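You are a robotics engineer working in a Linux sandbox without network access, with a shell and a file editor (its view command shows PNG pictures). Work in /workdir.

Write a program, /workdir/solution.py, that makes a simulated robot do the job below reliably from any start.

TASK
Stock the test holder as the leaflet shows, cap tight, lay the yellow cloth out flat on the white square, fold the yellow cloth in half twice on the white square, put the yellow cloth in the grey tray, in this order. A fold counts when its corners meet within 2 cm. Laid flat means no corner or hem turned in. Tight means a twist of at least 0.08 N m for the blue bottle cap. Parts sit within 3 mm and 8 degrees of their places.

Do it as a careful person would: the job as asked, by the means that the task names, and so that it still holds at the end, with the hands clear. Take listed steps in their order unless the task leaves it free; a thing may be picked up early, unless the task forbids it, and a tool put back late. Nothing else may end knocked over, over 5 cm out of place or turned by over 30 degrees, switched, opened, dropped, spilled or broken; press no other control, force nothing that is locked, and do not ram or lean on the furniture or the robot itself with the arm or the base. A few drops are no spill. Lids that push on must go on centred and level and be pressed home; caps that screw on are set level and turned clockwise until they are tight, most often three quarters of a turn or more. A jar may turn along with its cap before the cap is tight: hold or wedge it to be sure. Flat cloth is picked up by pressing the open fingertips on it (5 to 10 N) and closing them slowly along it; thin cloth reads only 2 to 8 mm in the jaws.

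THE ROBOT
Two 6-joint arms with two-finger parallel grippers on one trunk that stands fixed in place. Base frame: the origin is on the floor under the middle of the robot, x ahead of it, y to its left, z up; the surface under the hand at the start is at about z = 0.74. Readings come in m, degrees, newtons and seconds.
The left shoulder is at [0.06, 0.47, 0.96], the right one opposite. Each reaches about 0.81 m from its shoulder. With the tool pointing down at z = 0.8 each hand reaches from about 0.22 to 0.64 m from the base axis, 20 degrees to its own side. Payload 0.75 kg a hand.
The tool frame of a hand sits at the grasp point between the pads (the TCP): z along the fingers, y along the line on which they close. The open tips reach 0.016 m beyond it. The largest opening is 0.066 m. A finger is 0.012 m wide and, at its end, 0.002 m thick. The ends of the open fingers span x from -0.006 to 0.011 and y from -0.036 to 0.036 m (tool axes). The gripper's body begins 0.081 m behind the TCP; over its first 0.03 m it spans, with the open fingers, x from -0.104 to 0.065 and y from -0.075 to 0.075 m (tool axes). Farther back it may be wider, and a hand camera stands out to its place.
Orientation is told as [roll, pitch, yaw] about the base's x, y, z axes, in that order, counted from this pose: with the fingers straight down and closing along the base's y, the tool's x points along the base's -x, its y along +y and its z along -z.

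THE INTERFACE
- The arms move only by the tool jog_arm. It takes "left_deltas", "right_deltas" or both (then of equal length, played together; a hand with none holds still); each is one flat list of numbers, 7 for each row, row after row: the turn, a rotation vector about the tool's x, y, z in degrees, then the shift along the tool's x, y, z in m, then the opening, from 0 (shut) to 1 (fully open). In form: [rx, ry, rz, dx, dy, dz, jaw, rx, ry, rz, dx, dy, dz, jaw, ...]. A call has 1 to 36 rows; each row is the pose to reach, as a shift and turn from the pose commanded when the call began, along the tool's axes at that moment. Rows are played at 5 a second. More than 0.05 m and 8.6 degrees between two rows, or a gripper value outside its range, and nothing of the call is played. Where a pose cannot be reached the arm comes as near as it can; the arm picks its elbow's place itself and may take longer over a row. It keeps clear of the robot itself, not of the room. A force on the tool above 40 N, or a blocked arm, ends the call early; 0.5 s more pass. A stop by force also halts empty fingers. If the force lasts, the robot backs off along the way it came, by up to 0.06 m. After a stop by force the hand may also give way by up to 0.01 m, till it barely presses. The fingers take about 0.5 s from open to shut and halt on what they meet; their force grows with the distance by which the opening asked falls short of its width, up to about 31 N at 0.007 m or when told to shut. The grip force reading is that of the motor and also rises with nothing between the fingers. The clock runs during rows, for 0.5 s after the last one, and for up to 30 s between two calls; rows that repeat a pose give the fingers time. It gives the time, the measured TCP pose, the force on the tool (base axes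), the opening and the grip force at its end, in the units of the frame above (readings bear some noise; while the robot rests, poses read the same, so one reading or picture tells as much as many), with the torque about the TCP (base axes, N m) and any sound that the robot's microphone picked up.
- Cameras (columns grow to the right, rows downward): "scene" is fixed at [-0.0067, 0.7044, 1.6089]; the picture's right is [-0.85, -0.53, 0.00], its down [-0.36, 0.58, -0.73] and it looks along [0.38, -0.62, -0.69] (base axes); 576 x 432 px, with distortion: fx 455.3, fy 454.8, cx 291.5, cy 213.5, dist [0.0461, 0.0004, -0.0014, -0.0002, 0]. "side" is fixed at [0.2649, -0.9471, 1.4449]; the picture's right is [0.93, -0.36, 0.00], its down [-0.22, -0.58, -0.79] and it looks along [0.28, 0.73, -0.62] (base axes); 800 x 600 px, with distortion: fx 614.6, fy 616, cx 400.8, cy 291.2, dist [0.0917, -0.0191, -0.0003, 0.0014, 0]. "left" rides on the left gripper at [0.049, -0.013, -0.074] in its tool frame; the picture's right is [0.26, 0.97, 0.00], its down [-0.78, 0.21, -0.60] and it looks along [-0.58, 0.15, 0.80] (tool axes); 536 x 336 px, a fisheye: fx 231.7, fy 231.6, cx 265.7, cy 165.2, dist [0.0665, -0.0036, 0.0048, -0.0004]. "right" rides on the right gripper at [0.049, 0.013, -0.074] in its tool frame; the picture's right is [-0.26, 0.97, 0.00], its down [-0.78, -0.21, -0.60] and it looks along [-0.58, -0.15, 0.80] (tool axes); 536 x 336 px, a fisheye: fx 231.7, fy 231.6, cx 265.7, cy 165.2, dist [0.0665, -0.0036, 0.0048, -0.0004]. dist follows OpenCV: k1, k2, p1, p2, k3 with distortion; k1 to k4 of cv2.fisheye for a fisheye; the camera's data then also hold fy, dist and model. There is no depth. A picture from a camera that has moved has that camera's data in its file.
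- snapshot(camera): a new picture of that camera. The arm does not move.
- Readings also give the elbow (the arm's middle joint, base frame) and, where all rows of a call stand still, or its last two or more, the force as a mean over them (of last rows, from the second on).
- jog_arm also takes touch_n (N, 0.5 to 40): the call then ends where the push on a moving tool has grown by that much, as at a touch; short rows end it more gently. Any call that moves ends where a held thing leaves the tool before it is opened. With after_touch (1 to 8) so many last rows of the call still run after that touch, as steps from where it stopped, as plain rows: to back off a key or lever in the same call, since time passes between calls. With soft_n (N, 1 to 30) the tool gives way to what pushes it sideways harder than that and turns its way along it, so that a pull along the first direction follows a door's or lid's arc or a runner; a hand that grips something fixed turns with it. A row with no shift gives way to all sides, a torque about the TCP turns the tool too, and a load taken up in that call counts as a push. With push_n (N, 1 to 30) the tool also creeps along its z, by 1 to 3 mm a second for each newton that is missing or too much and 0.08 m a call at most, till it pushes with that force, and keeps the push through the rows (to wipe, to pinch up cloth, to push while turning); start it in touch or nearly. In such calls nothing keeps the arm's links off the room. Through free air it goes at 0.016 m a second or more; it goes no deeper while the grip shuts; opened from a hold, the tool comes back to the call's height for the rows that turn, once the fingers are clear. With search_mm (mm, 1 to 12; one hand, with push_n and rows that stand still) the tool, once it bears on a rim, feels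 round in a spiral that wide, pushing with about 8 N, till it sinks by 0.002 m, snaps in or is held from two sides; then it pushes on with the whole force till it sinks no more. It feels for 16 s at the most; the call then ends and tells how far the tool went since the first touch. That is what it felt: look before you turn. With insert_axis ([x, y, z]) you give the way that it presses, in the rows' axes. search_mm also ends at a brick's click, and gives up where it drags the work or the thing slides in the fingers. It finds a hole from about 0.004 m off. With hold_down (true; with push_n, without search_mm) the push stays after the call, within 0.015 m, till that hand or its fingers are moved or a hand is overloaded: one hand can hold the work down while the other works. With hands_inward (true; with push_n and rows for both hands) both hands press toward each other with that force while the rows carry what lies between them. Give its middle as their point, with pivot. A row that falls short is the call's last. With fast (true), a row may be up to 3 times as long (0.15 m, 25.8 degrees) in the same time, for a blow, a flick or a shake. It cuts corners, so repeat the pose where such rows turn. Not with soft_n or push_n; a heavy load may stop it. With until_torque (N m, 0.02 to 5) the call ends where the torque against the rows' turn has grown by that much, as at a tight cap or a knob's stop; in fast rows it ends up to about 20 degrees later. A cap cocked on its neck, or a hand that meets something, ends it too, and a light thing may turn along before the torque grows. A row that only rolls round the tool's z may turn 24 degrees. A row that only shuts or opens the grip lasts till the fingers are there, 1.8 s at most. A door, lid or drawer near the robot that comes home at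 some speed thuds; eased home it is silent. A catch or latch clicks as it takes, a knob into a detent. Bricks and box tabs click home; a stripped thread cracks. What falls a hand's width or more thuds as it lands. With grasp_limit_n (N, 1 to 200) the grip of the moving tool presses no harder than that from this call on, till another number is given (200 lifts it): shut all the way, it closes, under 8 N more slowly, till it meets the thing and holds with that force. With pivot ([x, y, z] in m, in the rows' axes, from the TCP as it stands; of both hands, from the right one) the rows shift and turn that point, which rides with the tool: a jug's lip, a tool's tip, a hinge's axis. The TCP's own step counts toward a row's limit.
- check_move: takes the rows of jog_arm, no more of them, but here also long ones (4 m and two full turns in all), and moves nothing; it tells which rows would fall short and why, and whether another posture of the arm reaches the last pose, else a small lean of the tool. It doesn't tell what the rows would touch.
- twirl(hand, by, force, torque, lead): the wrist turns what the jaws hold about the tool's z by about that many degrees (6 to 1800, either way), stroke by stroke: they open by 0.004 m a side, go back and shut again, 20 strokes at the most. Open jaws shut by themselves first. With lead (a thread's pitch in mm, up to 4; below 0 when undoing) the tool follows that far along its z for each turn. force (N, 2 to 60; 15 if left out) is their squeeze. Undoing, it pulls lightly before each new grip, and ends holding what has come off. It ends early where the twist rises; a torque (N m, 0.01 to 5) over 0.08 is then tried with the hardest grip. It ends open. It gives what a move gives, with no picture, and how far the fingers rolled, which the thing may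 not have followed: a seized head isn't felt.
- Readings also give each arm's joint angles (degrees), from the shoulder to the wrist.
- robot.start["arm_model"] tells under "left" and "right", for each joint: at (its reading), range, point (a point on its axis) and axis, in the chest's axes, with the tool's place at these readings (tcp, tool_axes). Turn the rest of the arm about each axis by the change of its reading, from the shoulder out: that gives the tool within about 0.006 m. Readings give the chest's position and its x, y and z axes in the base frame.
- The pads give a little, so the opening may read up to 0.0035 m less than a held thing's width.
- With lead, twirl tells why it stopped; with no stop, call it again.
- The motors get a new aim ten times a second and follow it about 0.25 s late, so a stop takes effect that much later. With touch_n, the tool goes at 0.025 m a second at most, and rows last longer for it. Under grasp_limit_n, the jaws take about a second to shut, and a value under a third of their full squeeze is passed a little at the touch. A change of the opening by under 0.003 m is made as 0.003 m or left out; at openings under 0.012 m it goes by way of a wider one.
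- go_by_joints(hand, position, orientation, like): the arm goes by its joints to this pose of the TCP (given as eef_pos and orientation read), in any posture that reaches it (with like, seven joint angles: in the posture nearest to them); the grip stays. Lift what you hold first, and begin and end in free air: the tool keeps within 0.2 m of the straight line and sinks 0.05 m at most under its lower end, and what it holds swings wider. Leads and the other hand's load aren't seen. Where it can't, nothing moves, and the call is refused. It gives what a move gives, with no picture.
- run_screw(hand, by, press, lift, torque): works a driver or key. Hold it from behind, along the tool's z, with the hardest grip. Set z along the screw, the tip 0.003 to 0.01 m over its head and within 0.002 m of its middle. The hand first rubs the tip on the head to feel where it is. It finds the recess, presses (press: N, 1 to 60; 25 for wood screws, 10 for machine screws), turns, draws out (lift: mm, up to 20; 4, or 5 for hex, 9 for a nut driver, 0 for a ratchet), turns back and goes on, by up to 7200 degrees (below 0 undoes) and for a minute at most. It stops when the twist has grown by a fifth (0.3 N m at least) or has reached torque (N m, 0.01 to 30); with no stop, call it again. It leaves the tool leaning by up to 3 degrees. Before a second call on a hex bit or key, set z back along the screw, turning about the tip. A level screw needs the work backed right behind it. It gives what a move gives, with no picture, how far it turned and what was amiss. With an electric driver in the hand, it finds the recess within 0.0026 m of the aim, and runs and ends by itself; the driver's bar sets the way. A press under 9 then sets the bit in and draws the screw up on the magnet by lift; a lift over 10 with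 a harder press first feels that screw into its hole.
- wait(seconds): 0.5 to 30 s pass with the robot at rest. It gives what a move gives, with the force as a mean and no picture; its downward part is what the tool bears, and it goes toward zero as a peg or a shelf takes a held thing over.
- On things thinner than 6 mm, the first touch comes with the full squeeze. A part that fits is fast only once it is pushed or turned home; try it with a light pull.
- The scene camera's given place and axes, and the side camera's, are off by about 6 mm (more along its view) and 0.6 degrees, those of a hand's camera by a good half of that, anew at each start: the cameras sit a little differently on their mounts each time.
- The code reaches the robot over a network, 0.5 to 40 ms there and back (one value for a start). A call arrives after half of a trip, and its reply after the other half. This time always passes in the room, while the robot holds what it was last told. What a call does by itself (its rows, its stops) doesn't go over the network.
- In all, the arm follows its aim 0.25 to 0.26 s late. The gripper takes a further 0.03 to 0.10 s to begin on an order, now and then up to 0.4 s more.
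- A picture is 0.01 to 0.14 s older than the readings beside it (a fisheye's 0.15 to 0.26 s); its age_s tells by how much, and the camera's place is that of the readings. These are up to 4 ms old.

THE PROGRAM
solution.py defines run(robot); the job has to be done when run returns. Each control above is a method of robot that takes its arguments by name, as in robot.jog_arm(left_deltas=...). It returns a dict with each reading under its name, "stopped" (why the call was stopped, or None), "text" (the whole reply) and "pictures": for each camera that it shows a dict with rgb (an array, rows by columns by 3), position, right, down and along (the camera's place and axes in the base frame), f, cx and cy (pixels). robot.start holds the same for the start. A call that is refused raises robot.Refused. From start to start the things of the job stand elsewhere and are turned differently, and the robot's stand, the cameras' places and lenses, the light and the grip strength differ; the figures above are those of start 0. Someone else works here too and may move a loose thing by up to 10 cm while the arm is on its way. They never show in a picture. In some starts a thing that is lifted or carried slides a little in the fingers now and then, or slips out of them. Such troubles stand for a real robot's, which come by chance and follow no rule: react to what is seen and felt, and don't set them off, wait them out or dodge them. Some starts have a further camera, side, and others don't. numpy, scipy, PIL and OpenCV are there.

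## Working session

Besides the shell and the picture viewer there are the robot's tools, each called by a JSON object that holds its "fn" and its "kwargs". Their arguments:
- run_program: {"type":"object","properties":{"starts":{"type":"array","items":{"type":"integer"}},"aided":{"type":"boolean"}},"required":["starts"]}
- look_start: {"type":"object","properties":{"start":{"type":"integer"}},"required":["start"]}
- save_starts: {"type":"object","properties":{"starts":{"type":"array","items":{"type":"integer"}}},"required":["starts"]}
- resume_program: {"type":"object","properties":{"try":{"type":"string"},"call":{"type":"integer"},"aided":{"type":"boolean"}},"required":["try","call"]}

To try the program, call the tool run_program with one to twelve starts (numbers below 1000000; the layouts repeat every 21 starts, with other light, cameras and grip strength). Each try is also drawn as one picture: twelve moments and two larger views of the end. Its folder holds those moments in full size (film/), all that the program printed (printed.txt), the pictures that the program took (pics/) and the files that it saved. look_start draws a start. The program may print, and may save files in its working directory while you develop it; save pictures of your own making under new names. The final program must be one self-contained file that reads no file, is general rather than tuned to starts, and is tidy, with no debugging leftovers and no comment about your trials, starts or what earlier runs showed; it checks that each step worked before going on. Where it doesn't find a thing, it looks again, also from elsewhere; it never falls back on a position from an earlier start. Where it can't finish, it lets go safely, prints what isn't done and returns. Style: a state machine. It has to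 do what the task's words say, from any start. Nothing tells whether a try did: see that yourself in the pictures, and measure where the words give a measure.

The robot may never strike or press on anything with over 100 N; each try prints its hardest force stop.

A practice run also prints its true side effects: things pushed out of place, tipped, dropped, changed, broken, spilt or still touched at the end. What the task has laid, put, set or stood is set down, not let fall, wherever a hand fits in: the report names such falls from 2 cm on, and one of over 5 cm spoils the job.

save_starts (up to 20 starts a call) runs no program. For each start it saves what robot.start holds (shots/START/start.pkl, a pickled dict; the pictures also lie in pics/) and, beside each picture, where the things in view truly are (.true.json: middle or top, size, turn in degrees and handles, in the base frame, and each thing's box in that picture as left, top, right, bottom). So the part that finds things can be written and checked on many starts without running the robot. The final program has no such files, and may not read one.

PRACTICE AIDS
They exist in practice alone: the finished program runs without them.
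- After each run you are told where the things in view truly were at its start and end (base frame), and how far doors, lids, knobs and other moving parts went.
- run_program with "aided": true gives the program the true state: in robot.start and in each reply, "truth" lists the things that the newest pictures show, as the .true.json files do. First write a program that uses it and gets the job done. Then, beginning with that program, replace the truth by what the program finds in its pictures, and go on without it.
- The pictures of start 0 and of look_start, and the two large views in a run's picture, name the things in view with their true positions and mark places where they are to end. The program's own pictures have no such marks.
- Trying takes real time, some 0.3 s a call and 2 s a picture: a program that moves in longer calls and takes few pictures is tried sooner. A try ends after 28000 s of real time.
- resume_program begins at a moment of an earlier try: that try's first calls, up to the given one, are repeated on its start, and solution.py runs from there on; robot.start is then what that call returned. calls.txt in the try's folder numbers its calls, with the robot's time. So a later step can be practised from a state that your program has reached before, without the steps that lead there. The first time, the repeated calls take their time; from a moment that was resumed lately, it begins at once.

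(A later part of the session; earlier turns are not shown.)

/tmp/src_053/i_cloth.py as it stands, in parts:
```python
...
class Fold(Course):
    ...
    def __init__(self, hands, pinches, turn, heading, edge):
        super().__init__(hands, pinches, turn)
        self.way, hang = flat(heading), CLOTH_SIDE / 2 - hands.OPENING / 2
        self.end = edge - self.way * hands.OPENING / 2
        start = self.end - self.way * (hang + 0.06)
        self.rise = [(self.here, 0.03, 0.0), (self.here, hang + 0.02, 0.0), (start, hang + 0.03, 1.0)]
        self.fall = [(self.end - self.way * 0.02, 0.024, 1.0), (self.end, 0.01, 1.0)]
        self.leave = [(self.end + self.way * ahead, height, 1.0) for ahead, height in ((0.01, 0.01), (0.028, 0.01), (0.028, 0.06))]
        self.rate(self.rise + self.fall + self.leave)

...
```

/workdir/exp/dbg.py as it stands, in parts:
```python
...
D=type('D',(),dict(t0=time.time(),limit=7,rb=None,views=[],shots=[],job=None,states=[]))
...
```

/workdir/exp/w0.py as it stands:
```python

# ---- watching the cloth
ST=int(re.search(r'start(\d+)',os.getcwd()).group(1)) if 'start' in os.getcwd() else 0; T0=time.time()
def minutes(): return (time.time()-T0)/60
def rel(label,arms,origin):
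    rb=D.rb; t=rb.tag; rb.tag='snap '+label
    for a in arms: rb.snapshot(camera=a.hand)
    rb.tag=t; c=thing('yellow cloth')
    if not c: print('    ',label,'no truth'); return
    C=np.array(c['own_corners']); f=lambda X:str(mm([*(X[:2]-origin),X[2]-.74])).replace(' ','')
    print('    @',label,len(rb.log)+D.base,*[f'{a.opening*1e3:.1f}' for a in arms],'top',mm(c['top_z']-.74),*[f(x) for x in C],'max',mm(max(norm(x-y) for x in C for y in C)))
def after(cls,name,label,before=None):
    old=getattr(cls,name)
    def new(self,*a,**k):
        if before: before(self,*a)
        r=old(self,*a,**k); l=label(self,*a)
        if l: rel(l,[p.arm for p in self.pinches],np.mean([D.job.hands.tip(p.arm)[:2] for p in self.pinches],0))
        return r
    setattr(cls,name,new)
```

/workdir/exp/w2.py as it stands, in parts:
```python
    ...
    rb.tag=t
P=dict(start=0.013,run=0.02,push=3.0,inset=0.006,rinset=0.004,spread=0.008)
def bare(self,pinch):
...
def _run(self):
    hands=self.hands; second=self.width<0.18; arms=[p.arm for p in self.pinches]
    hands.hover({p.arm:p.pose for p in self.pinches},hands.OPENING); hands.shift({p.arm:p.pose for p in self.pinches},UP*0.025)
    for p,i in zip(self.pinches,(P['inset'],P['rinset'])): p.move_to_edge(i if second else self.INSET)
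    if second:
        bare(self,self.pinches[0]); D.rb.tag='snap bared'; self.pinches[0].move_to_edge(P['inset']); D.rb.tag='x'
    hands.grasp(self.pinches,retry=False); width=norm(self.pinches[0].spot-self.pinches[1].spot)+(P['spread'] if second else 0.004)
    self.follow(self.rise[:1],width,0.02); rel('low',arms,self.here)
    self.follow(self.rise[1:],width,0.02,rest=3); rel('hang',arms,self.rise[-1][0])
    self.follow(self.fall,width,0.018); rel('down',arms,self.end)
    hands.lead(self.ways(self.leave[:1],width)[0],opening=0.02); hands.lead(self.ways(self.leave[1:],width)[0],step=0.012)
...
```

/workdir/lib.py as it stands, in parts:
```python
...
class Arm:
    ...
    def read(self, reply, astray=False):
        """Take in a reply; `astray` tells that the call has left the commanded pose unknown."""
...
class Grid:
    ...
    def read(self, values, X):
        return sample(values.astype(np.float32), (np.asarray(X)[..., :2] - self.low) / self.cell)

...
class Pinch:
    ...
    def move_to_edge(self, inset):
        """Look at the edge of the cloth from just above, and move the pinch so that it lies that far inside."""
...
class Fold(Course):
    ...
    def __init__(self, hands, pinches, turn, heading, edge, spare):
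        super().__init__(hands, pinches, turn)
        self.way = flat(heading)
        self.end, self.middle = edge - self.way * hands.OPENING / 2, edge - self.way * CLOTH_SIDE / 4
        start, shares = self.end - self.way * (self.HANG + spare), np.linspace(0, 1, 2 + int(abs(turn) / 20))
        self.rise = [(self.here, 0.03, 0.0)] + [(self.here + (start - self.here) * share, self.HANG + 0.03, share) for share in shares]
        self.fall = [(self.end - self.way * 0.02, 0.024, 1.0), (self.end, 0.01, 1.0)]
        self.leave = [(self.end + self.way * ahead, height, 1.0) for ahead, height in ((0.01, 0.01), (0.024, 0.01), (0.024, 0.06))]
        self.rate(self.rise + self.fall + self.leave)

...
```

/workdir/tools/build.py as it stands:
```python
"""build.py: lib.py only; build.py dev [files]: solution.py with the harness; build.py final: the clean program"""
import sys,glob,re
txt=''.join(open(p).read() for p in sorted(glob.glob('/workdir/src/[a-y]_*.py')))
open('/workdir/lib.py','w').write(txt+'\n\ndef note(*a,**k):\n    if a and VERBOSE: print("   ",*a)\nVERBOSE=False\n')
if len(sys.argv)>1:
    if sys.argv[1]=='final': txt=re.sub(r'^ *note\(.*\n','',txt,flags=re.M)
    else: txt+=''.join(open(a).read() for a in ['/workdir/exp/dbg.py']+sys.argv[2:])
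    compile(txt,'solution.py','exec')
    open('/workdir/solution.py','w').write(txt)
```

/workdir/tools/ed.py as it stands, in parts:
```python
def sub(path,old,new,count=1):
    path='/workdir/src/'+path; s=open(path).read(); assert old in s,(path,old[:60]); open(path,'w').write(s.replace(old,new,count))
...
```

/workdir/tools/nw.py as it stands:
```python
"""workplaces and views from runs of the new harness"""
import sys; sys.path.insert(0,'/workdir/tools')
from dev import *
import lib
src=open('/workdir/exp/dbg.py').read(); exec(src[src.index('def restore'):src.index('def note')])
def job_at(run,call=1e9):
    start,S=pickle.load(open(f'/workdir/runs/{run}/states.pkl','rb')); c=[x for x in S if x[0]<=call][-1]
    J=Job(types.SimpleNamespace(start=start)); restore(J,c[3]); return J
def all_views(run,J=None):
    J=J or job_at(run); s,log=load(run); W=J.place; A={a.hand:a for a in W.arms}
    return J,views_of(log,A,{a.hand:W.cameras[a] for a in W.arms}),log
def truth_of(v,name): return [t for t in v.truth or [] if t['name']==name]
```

{"fn": "resume_program", "kwargs": {"try": "055_start38", "call": 235, "aided": true}}

```text
start 38: the program ran to its end; ended at 447 s after 57 calls; force stops 0; side effects: none; picture: runs/056_start38/film.png
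truly, at the start (base frame, m): cleaner bottle middle [0.572, -0.107, 0.776], turned 79.0 degrees; black loupe middle [0.518, -0.3, 0.755], turned -3.0 degrees; orange brush middle [0.579, -0.196, 0.745], turned -164.0 degrees; green test cell middle [0.571, -0.294, 0.765], turned 42.0 degrees; green test cell middle [0.657, -0.187, 0.765], turned -159.0 degrees; green test cell middle [0.662, -0.395, 0.765], turned -113.0 degrees; blue bottle cap middle [0.62, -0.387, 0.747], turned -159.0 degrees; yellow cloth middle [0.33, -0.18, 0.76], its own corners [[0.309, -0.111, 0.741], [0.261, -0.184, 0.741], [0.305, -0.255, 0.741], [0.412, -0.165, 0.74]], 26% lying open; white square top [0.435, 0.09, 0.74], turned -90.0 degrees; grey tray top [0.341, -0.456, 0.743], turned -91.0 degrees; grey tray middle [0.341, -0.456, 0.751], turned -91.0 degrees; green safe speaker middle [0.347, -0.586, 0.756], turned -90.0 degrees; silver power switch middle [0.305, -0.586, 0.757], turned -90.0 degrees; green safe speaker middle [0.347, -0.622, 0.756], turned -90.0 degrees; silver power switch middle [0.305, -0.622, 0.757], turned -90.0 degrees; white parts board middle [0.325, -0.64, 0.747], turned -90.0 degrees
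truly, at the end (base frame, m): cleaner bottle middle [0.572, -0.107, 0.776], turned 79.0 degrees; black loupe middle [0.518, -0.3, 0.755], turned -3.0 degrees; orange brush middle [0.579, -0.196, 0.745], turned -164.0 degrees; green test cell middle [0.571, -0.294, 0.765], turned 42.0 degrees; green test cell middle [0.657, -0.187, 0.765], turned -159.0 degrees; green test cell middle [0.662, -0.395, 0.765], turned -113.0 degrees; blue bottle cap middle [0.62, -0.387, 0.747], turned -159.0 degrees; yellow cloth middle [0.432, 0.111, 0.745], its own corners [[0.56, 0.14, 0.741], [0.323, 0.17, 0.743], [0.307, 0.171, 0.741], [0.556, 0.159, 0.747]], 45% lying open; white square top [0.435, 0.09, 0.74], turned -90.0 degrees; grey tray top [0.341, -0.456, 0.743], turned -91.0 degrees; blue t-shirt middle [0.505, 0.417, 0.757], its own corners (two of the hem, then the upper outer ends) [[0.349, 0.239, 0.767], [0.602, 0.361, 0.796], [0.644, 0.41, 0.799], [0.304, 0.541, 0.744]], the middle of its top edge [0.587, 0.537, 0.757], 30% lying open
```

```bash
cd /workdir && cut -c1-220 runs/056_start38/out.txt; python3 tools/sn.py 056_start38 4 lr :8 0.09
```

```text
RESUMED /workdir/runs/055_start38/states.pkl inspect_cloth
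250 398.2 CLOTH 1 0.53  [425, 123] 0 [268, 262, 264] [130, 127, 127] gaps [4, 6, 2, 6] sq 135 tray 642 
    true open 0.52 top 7 d3 [7, 8, 250, 256, 257, 263] dxy [6, 7, 250, 256, 257, 263] z [5, 3, 1, 3]
   Fold 2.5 [('l', [426, 177], -90), ('r', [426, 70], 90)] turn 0 way [1. 0.]
      edge [-9.5 -9.5 -9.5 -9.  -9.5]
      edge [-13.  -13.  -13.  -12.5 -12.5]
   pressed [0, -6, 4]
   dragged [4, -25, 4]
    @ dragged 261 46.0 top 15 [138,47,4] [-107,58,3] [-123,56,1] [133,51,3] max 261
      edge [-5.5 -5.5 -5.5 -5.5 -5.5]
      took 0.046 [('l', 0.0), ('r', 0.0017)]
fold again: the fingers did not get hold of the cloth
FAULT 272 []
292 447.2 CLOTH None 0.45  [421, 118] 1 [251, 241, 227] [123, 121, 115] gaps [5, 11, 14, 16] sq 128 tray 638 
    true open 0.45 top 24 d3 [16, 20, 233, 239, 249, 255] dxy [16, 19, 233, 239, 249, 255] z [1, 3, 1, 7]
SPREAD
END 292 447.2
```

View /workdir/view/b.png

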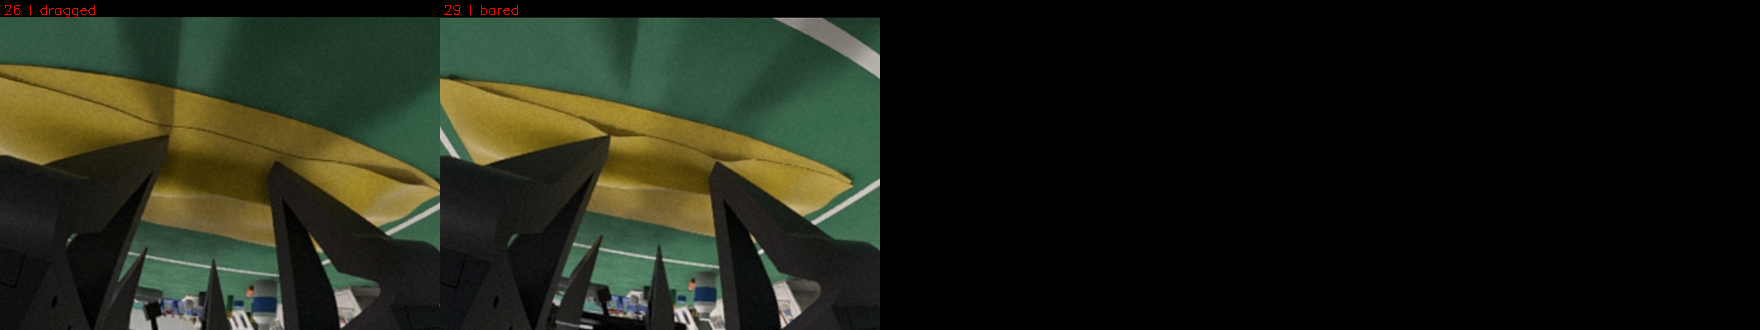

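```bash
cd /workdir && sed -i "s/P=dict(start=0.013,run=0.02,push=3.0,inset=0.006,rinset=0.004,spread=0.008)/P=dict(start=0.012,run=0.025,push=3.0,inset=0.011,rinset=0.005,spread=0.008)/" exp/w2.py && python3 tools/build.py dev exp/w0.py exp/w2.py
```

```text
(no output)
```

{"fn": "resume_program", "kwargs": {"try": "055_start38", "call": 235, "aided": true}}

```text
start 38: the program ran to its end; ended at 494 s after 92 calls; force stops 0; side effects: none; picture: runs/057_start38/film.png
truly, at the start (base frame, m): cleaner bottle middle [0.572, -0.107, 0.776], turned 79.0 degrees; black loupe middle [0.518, -0.3, 0.755], turned -3.0 degrees; orange brush middle [0.579, -0.196, 0.745], turned -164.0 degrees; green test cell middle [0.571, -0.294, 0.765], turned 42.0 degrees; green test cell middle [0.657, -0.187, 0.765], turned -159.0 degrees; green test cell middle [0.662, -0.395, 0.765], turned -113.0 degrees; blue bottle cap middle [0.62, -0.387, 0.747], turned -159.0 degrees; yellow cloth middle [0.33, -0.18, 0.76], its own corners [[0.309, -0.111, 0.741], [0.261, -0.184, 0.741], [0.305, -0.255, 0.741], [0.412, -0.165, 0.74]], 26% lying open; white square top [0.435, 0.09, 0.74], turned -90.0 degrees; grey tray top [0.341, -0.456, 0.743], turned -91.0 degrees; grey tray middle [0.341, -0.456, 0.751], turned -91.0 degrees; green safe speaker middle [0.347, -0.586, 0.756], turned -90.0 degrees; silver power switch middle [0.305, -0.586, 0.757], turned -90.0 degrees; green safe speaker middle [0.347, -0.622, 0.756], turned -90.0 degrees; silver power switch middle [0.305, -0.622, 0.757], turned -90.0 degrees; white parts board middle [0.325, -0.64, 0.747], turned -90.0 degrees
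truly, at the end (base frame, m): cleaner bottle middle [0.572, -0.107, 0.776], turned 79.0 degrees; black loupe middle [0.518, -0.3, 0.755], turned -3.0 degrees; orange brush middle [0.579, -0.196, 0.745], turned -164.0 degrees; green test cell middle [0.571, -0.294, 0.765], turned 42.0 degrees; green test cell middle [0.657, -0.187, 0.765], turned -159.0 degrees; green test cell middle [0.662, -0.395, 0.765], turned -113.0 degrees; blue bottle cap middle [0.62, -0.387, 0.747], turned -159.0 degrees; yellow cloth middle [0.394, 0.117, 0.752], its own corners [[0.34, 0.151, 0.741], [0.352, 0.182, 0.742], [0.335, 0.182, 0.741], [0.34, 0.175, 0.741]], 23% lying open; white square top [0.435, 0.09, 0.74], turned -90.0 degrees; grey tray top [0.341, -0.456, 0.743], turned -91.0 degrees; blue t-shirt middle [0.505, 0.417, 0.757], its own corners (two of the hem, then the upper outer ends) [[0.349, 0.239, 0.767], [0.602, 0.361, 0.796], [0.644, 0.41, 0.799], [0.304, 0.541, 0.744]], the middle of its top edge [0.587, 0.537, 0.757], 30% lying open
```

```bash
cd /workdir && cut -c1-220 runs/057_start38/out.txt; python3 tools/sn.py 057_start38 4 lr :12 0.09
```

```text
RESUMED /workdir/runs/055_start38/states.pkl inspect_cloth
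250 398.3 CLOTH 1 0.53  [425, 123] 0 [268, 262, 264] [130, 127, 127] gaps [4, 7, 2, 6] sq 135 tray 642 
    true open 0.52 top 7 d3 [7, 8, 250, 256, 257, 263] dxy [6, 7, 250, 256, 257, 263] z [5, 3, 1, 3]
   Fold 2.5 [('l', [426, 177], -90), ('r', [426, 70], 90)] turn 0 way [1. 0.]
      edge [-9.5 -9.  -9.  -9.5 -9. ]
      edge [-13.  -13.  -13.  -12.5 -12.5]
   pressed [-1, 0, 4]
   dragged [4, -23, 4]
    @ dragged 261 46.2 top 15 [135,50,5] [-106,57,2] [-123,57,1] [133,51,4] max 258
      edge [-11. -11. -11. -11. -11.]
      took 0.046 [('l', 0.0021), ('r', 0.0019)]
    @ low 273 2.1 1.9 top 50 [116,43,3] [-86,56,3] [-102,58,1] [111,50,4] max 219
    @ hang 276 2.1 1.9 top 142 [47,20,12] [4,45,30] [3,53,13] [25,48,17] max 55
    @ down 279 2.1 1.9 top 27 [-96,28,1] [-96,58,3] [-107,61,2] [-104,53,1] max 35
295 454.1 CLOTH 2 0.25  [383, 124] 0 [129, 129, 133] [121, 121, 119] gaps [6, 6, 3, 3] sq 110 tray 639 
    true open 0.24 top 26 d3 [9, 12, 13, 26, 32, 35] dxy [9, 12, 13, 26, 32, 35] z [1, 3, 2, 1]
      tray [-0.483 -0.662 -0.427]
   Stow 1.9 [('r', [414, 77], 90)] turn -91 way 
      shut [ 7.407 -2.52   5.781] 0.0047 12.6
    @ rise 312 2.7 top 44 [-73,73,0] [-61,103,2] [-78,104,1] [-73,97,1] max 32
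stow: the fingers did not get all the layers
FAULT 314 []
327 493.9 CLOTH None 0.22  [386, 121] 0 [131, 129, 121] [118, 111, 107] gaps [3, 7, 13, 15] sq 105 tray 636 
    true open 0.23 top 39 d3 [9, 14, 17, 24, 31, 33] dxy [9, 14, 17, 24, 31, 33] z [1, 2, 1, 1]
SPREAD
END 327 493.9
```

View /workdir/view/b.png

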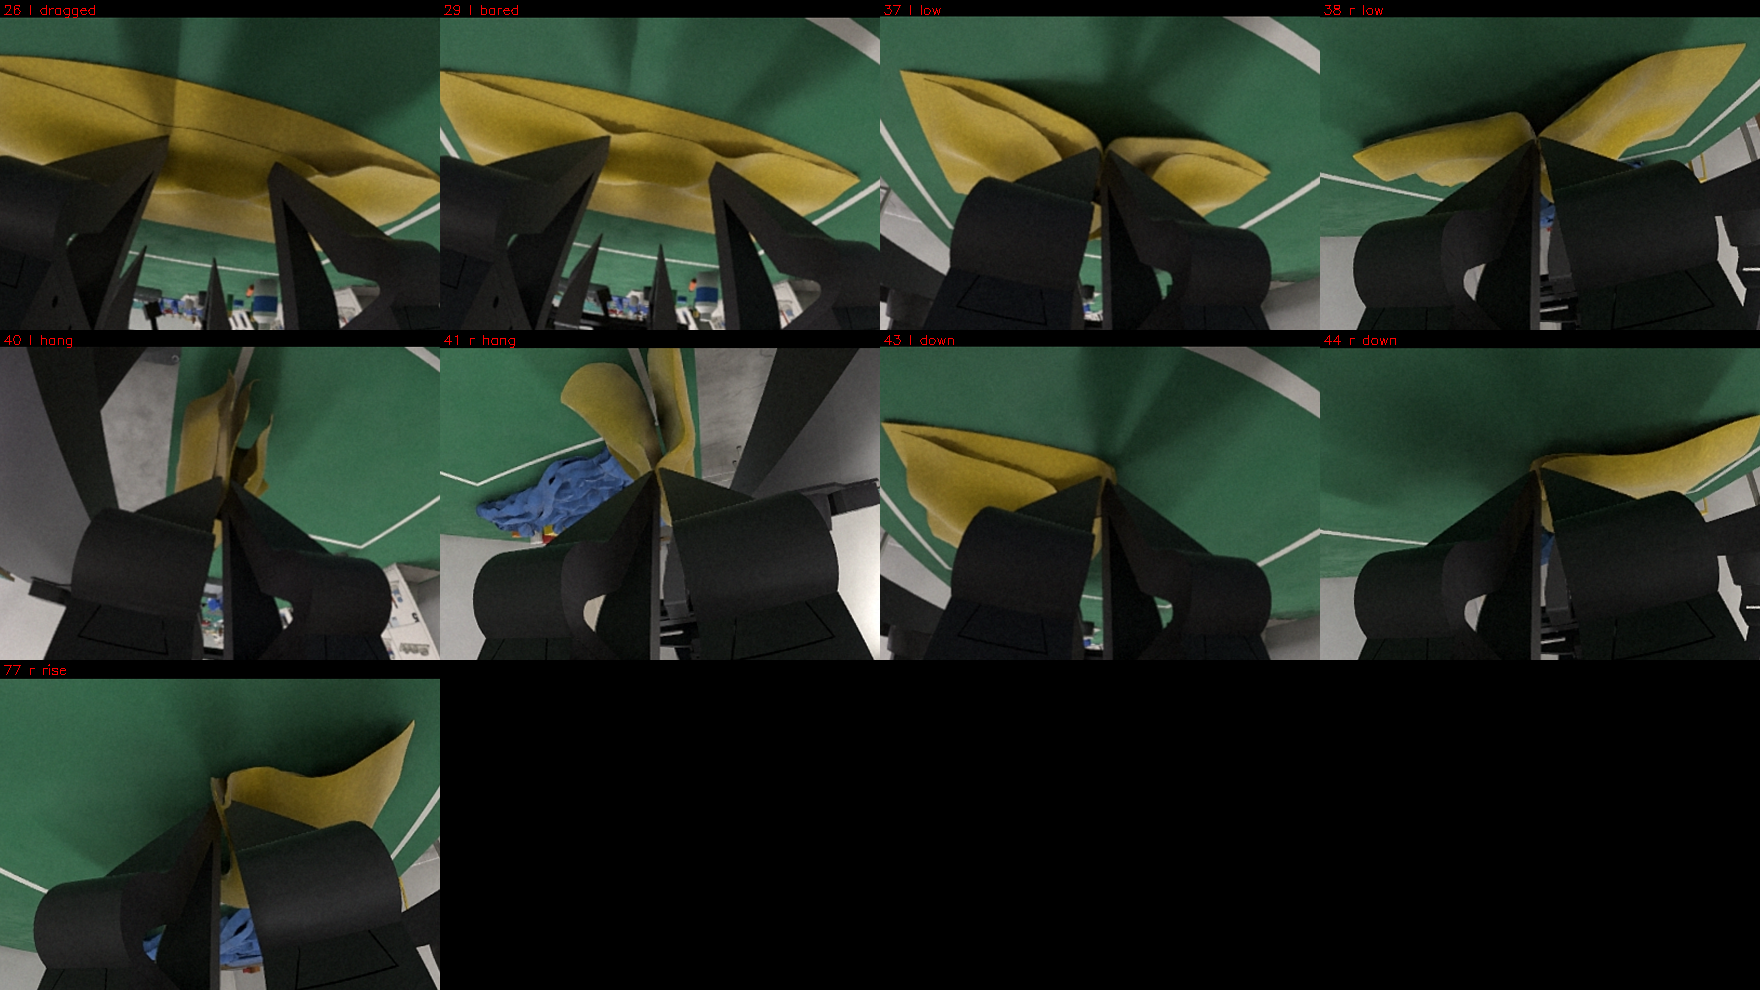

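```bash
cd /workdir && sed -i "s/P=dict(start=0.012,run=0.025,push=3.0,inset=0.011,rinset=0.005,spread=0.008)/P=dict(start=0.011,run=0.014,push=3.0,inset=0.0095,rinset=0.005,spread=0.005); Stow.ALL_LAYERS=0.001/" exp/w2.py && python3 - <<'E'
import sys; sys.path.insert(0,'tools')
from ed import *
f='i_cloth.py'
sub(f,"self.HANG + 0.03, share) for share in shares]","self.HANG + 0.045, share) for share in shares]")
sub(f,"        self.fall = [(self.end - self.way * 0.02, 0.024, 1.0), (self.end, 0.01, 1.0)]","        self.fall = [(start + self.way * 0.005, self.HANG + 0.025, 1.0), (self.end - self.way * 0.02, 0.024, 1.0), (self.end, 0.01, 1.0)]")
s=open('exp/w2.py').read()
s=s.replace("    for p,i in zip(self.pinches,(P['inset'],P['rinset'])): p.move_to_edge(i if second else self.INSET)\n","    D.rb.tag='snap edge'\n    for p,i in zip(self.pinches,(P['inset'],P['rinset'])): p.move_to_edge(i if second else self.INSET)\n")
open('exp/w2.py','w').write(s)
E
python3 tools/build.py dev exp/w0.py exp/w2.py
```

```text
(no output)
```

{"fn": "resume_program", "kwargs": {"try": "055_start38", "call": 235, "aided": true}}

```text
start 38: the program ran to its end; ended at 448 s after 59 calls; force stops 0; side effects: none; picture: runs/058_start38/film.png
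truly, at the start (base frame, m): cleaner bottle middle [0.572, -0.107, 0.776], turned 79.0 degrees; black loupe middle [0.518, -0.3, 0.755], turned -3.0 degrees; orange brush middle [0.579, -0.196, 0.745], turned -164.0 degrees; green test cell middle [0.571, -0.294, 0.765], turned 42.0 degrees; green test cell middle [0.657, -0.187, 0.765], turned -159.0 degrees; green test cell middle [0.662, -0.395, 0.765], turned -113.0 degrees; blue bottle cap middle [0.62, -0.387, 0.747], turned -159.0 degrees; yellow cloth middle [0.33, -0.18, 0.76], its own corners [[0.309, -0.111, 0.741], [0.261, -0.184, 0.741], [0.305, -0.255, 0.741], [0.412, -0.165, 0.74]], 26% lying open; white square top [0.435, 0.09, 0.74], turned -90.0 degrees; grey tray top [0.341, -0.456, 0.743], turned -91.0 degrees; grey tray middle [0.341, -0.456, 0.751], turned -91.0 degrees; green safe speaker middle [0.347, -0.586, 0.756], turned -90.0 degrees; silver power switch middle [0.305, -0.586, 0.757], turned -90.0 degrees; green safe speaker middle [0.347, -0.622, 0.756], turned -90.0 degrees; silver power switch middle [0.305, -0.622, 0.757], turned -90.0 degrees; white parts board middle [0.325, -0.64, 0.747], turned -90.0 degrees
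truly, at the end (base frame, m): cleaner bottle middle [0.572, -0.107, 0.776], turned 79.0 degrees; black loupe middle [0.518, -0.3, 0.755], turned -3.0 degrees; orange brush middle [0.579, -0.196, 0.745], turned -164.0 degrees; green test cell middle [0.571, -0.294, 0.765], turned 42.0 degrees; green test cell middle [0.657, -0.187, 0.765], turned -159.0 degrees; green test cell middle [0.662, -0.395, 0.765], turned -113.0 degrees; blue bottle cap middle [0.62, -0.387, 0.747], turned -159.0 degrees; yellow cloth middle [0.395, 0.112, 0.748], its own corners [[0.328, 0.146, 0.741], [0.339, 0.173, 0.743], [0.328, 0.182, 0.741], [0.334, 0.157, 0.741]], 27% lying open; white square top [0.435, 0.09, 0.74], turned -90.0 degrees; grey tray top [0.341, -0.456, 0.743], turned -91.0 degrees; blue t-shirt middle [0.505, 0.417, 0.757], its own corners (two of the hem, then the upper outer ends) [[0.349, 0.239, 0.767], [0.602, 0.361, 0.796], [0.644, 0.41, 0.799], [0.304, 0.541, 0.744]], the middle of its top edge [0.587, 0.537, 0.757], 30% lying open
```

```bash
cd /workdir && cut -c1-220 runs/058_start38/out.txt; python3 tools/sn.py 058_start38 4 lr :12 0.09; cat tools/cz.py | head -12
```

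```text
RESUMED /workdir/runs/055_start38/states.pkl inspect_cloth
250 398.3 CLOTH 1 0.53  [425, 123] 0 [267, 261, 263] [129, 127, 127] gaps [4, 7, 2, 6] sq 135 tray 642 
    true open 0.52 top 7 d3 [7, 8, 250, 256, 257, 263] dxy [6, 7, 250, 256, 257, 263] z [5, 3, 1, 3]
   Fold 2.5 [('l', [426, 177], -90), ('r', [426, 70], 90)] turn 0 way [1. 0.]
      edge [-9.5 -9.5 -9.  -9.  -9. ]
      edge [-12.5 -12.5 -12.5 -12.5 -12.5]
   pressed [0, 0, 3]
   dragged [4, -13, 4]
    @ dragged 261 46.2 top 13 [139,51,5] [-110,59,3] [-123,57,1] [133,51,3] max 262
      edge [ -9.5  -9.5  -9.5  -9.5 -10. ]
      took 0.046 [('l', 0.0019), ('r', 0.0019)]
    @ low 272 1.9 1.9 top 49 [114,43,3] [-94,47,3] [-101,58,1] [111,52,6] max 216
    @ hang 275 1.9 1.9 top 160 [44,21,28] [6,42,42] [5,56,27] [22,38,33] max 52
    @ down 278 1.9 1.9 top 29 [-107,23,1] [-99,49,3] [-106,61,1] [-101,34,1] max 38
294 448.1 CLOTH None 0.28  [386, 118] 0 [133, 137, 132] [126, 137, 125] gaps [16, 25, 12, 3] sq 109 tray 639 
    true open 0.27 top 32 d3 [13, 14, 17, 26, 29, 36] dxy [13, 14, 17, 26, 29, 36] z [1, 3, 1, 1]
SPREAD
END 294 448.1
"""cz.py cols half n run:call ... : the last n wrist views up to that call, zoomed on the cloth, true corners marked"""
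import sys; sys.path.insert(0,'/workdir/tools')
from dev import *
ims=[];L=[]; cache={}; half=float(sys.argv[2]); n=int(sys.argv[3]); W=int(min(440,1760/int(sys.argv[1]))); H=W*3//4
for a in sys.argv[4:]:
    run,call=a.split(':'); call=int(call)
    if run not in cache: cache[run]=pickle.load(open(f'/workdir/runs/{run}/log.pkl','rb'))[1]
    sn=[(k,kw,r) for k,(nm,kw,r,tag) in enumerate(cache[run][:call]) if nm=='snapshot'][-n:]
    for k,kw,r in sn:
        p=r['pictures'][kw['camera']]; im=cv2.imdecode(p['rgb'],1)[...,::-1]
        t=[t for t in r.get('truth') or [] if t['name']=='yellow cloth']
        if not t: ims.append(np.zeros((H,W,3),np.uint8)); L.append('none'); continue
```

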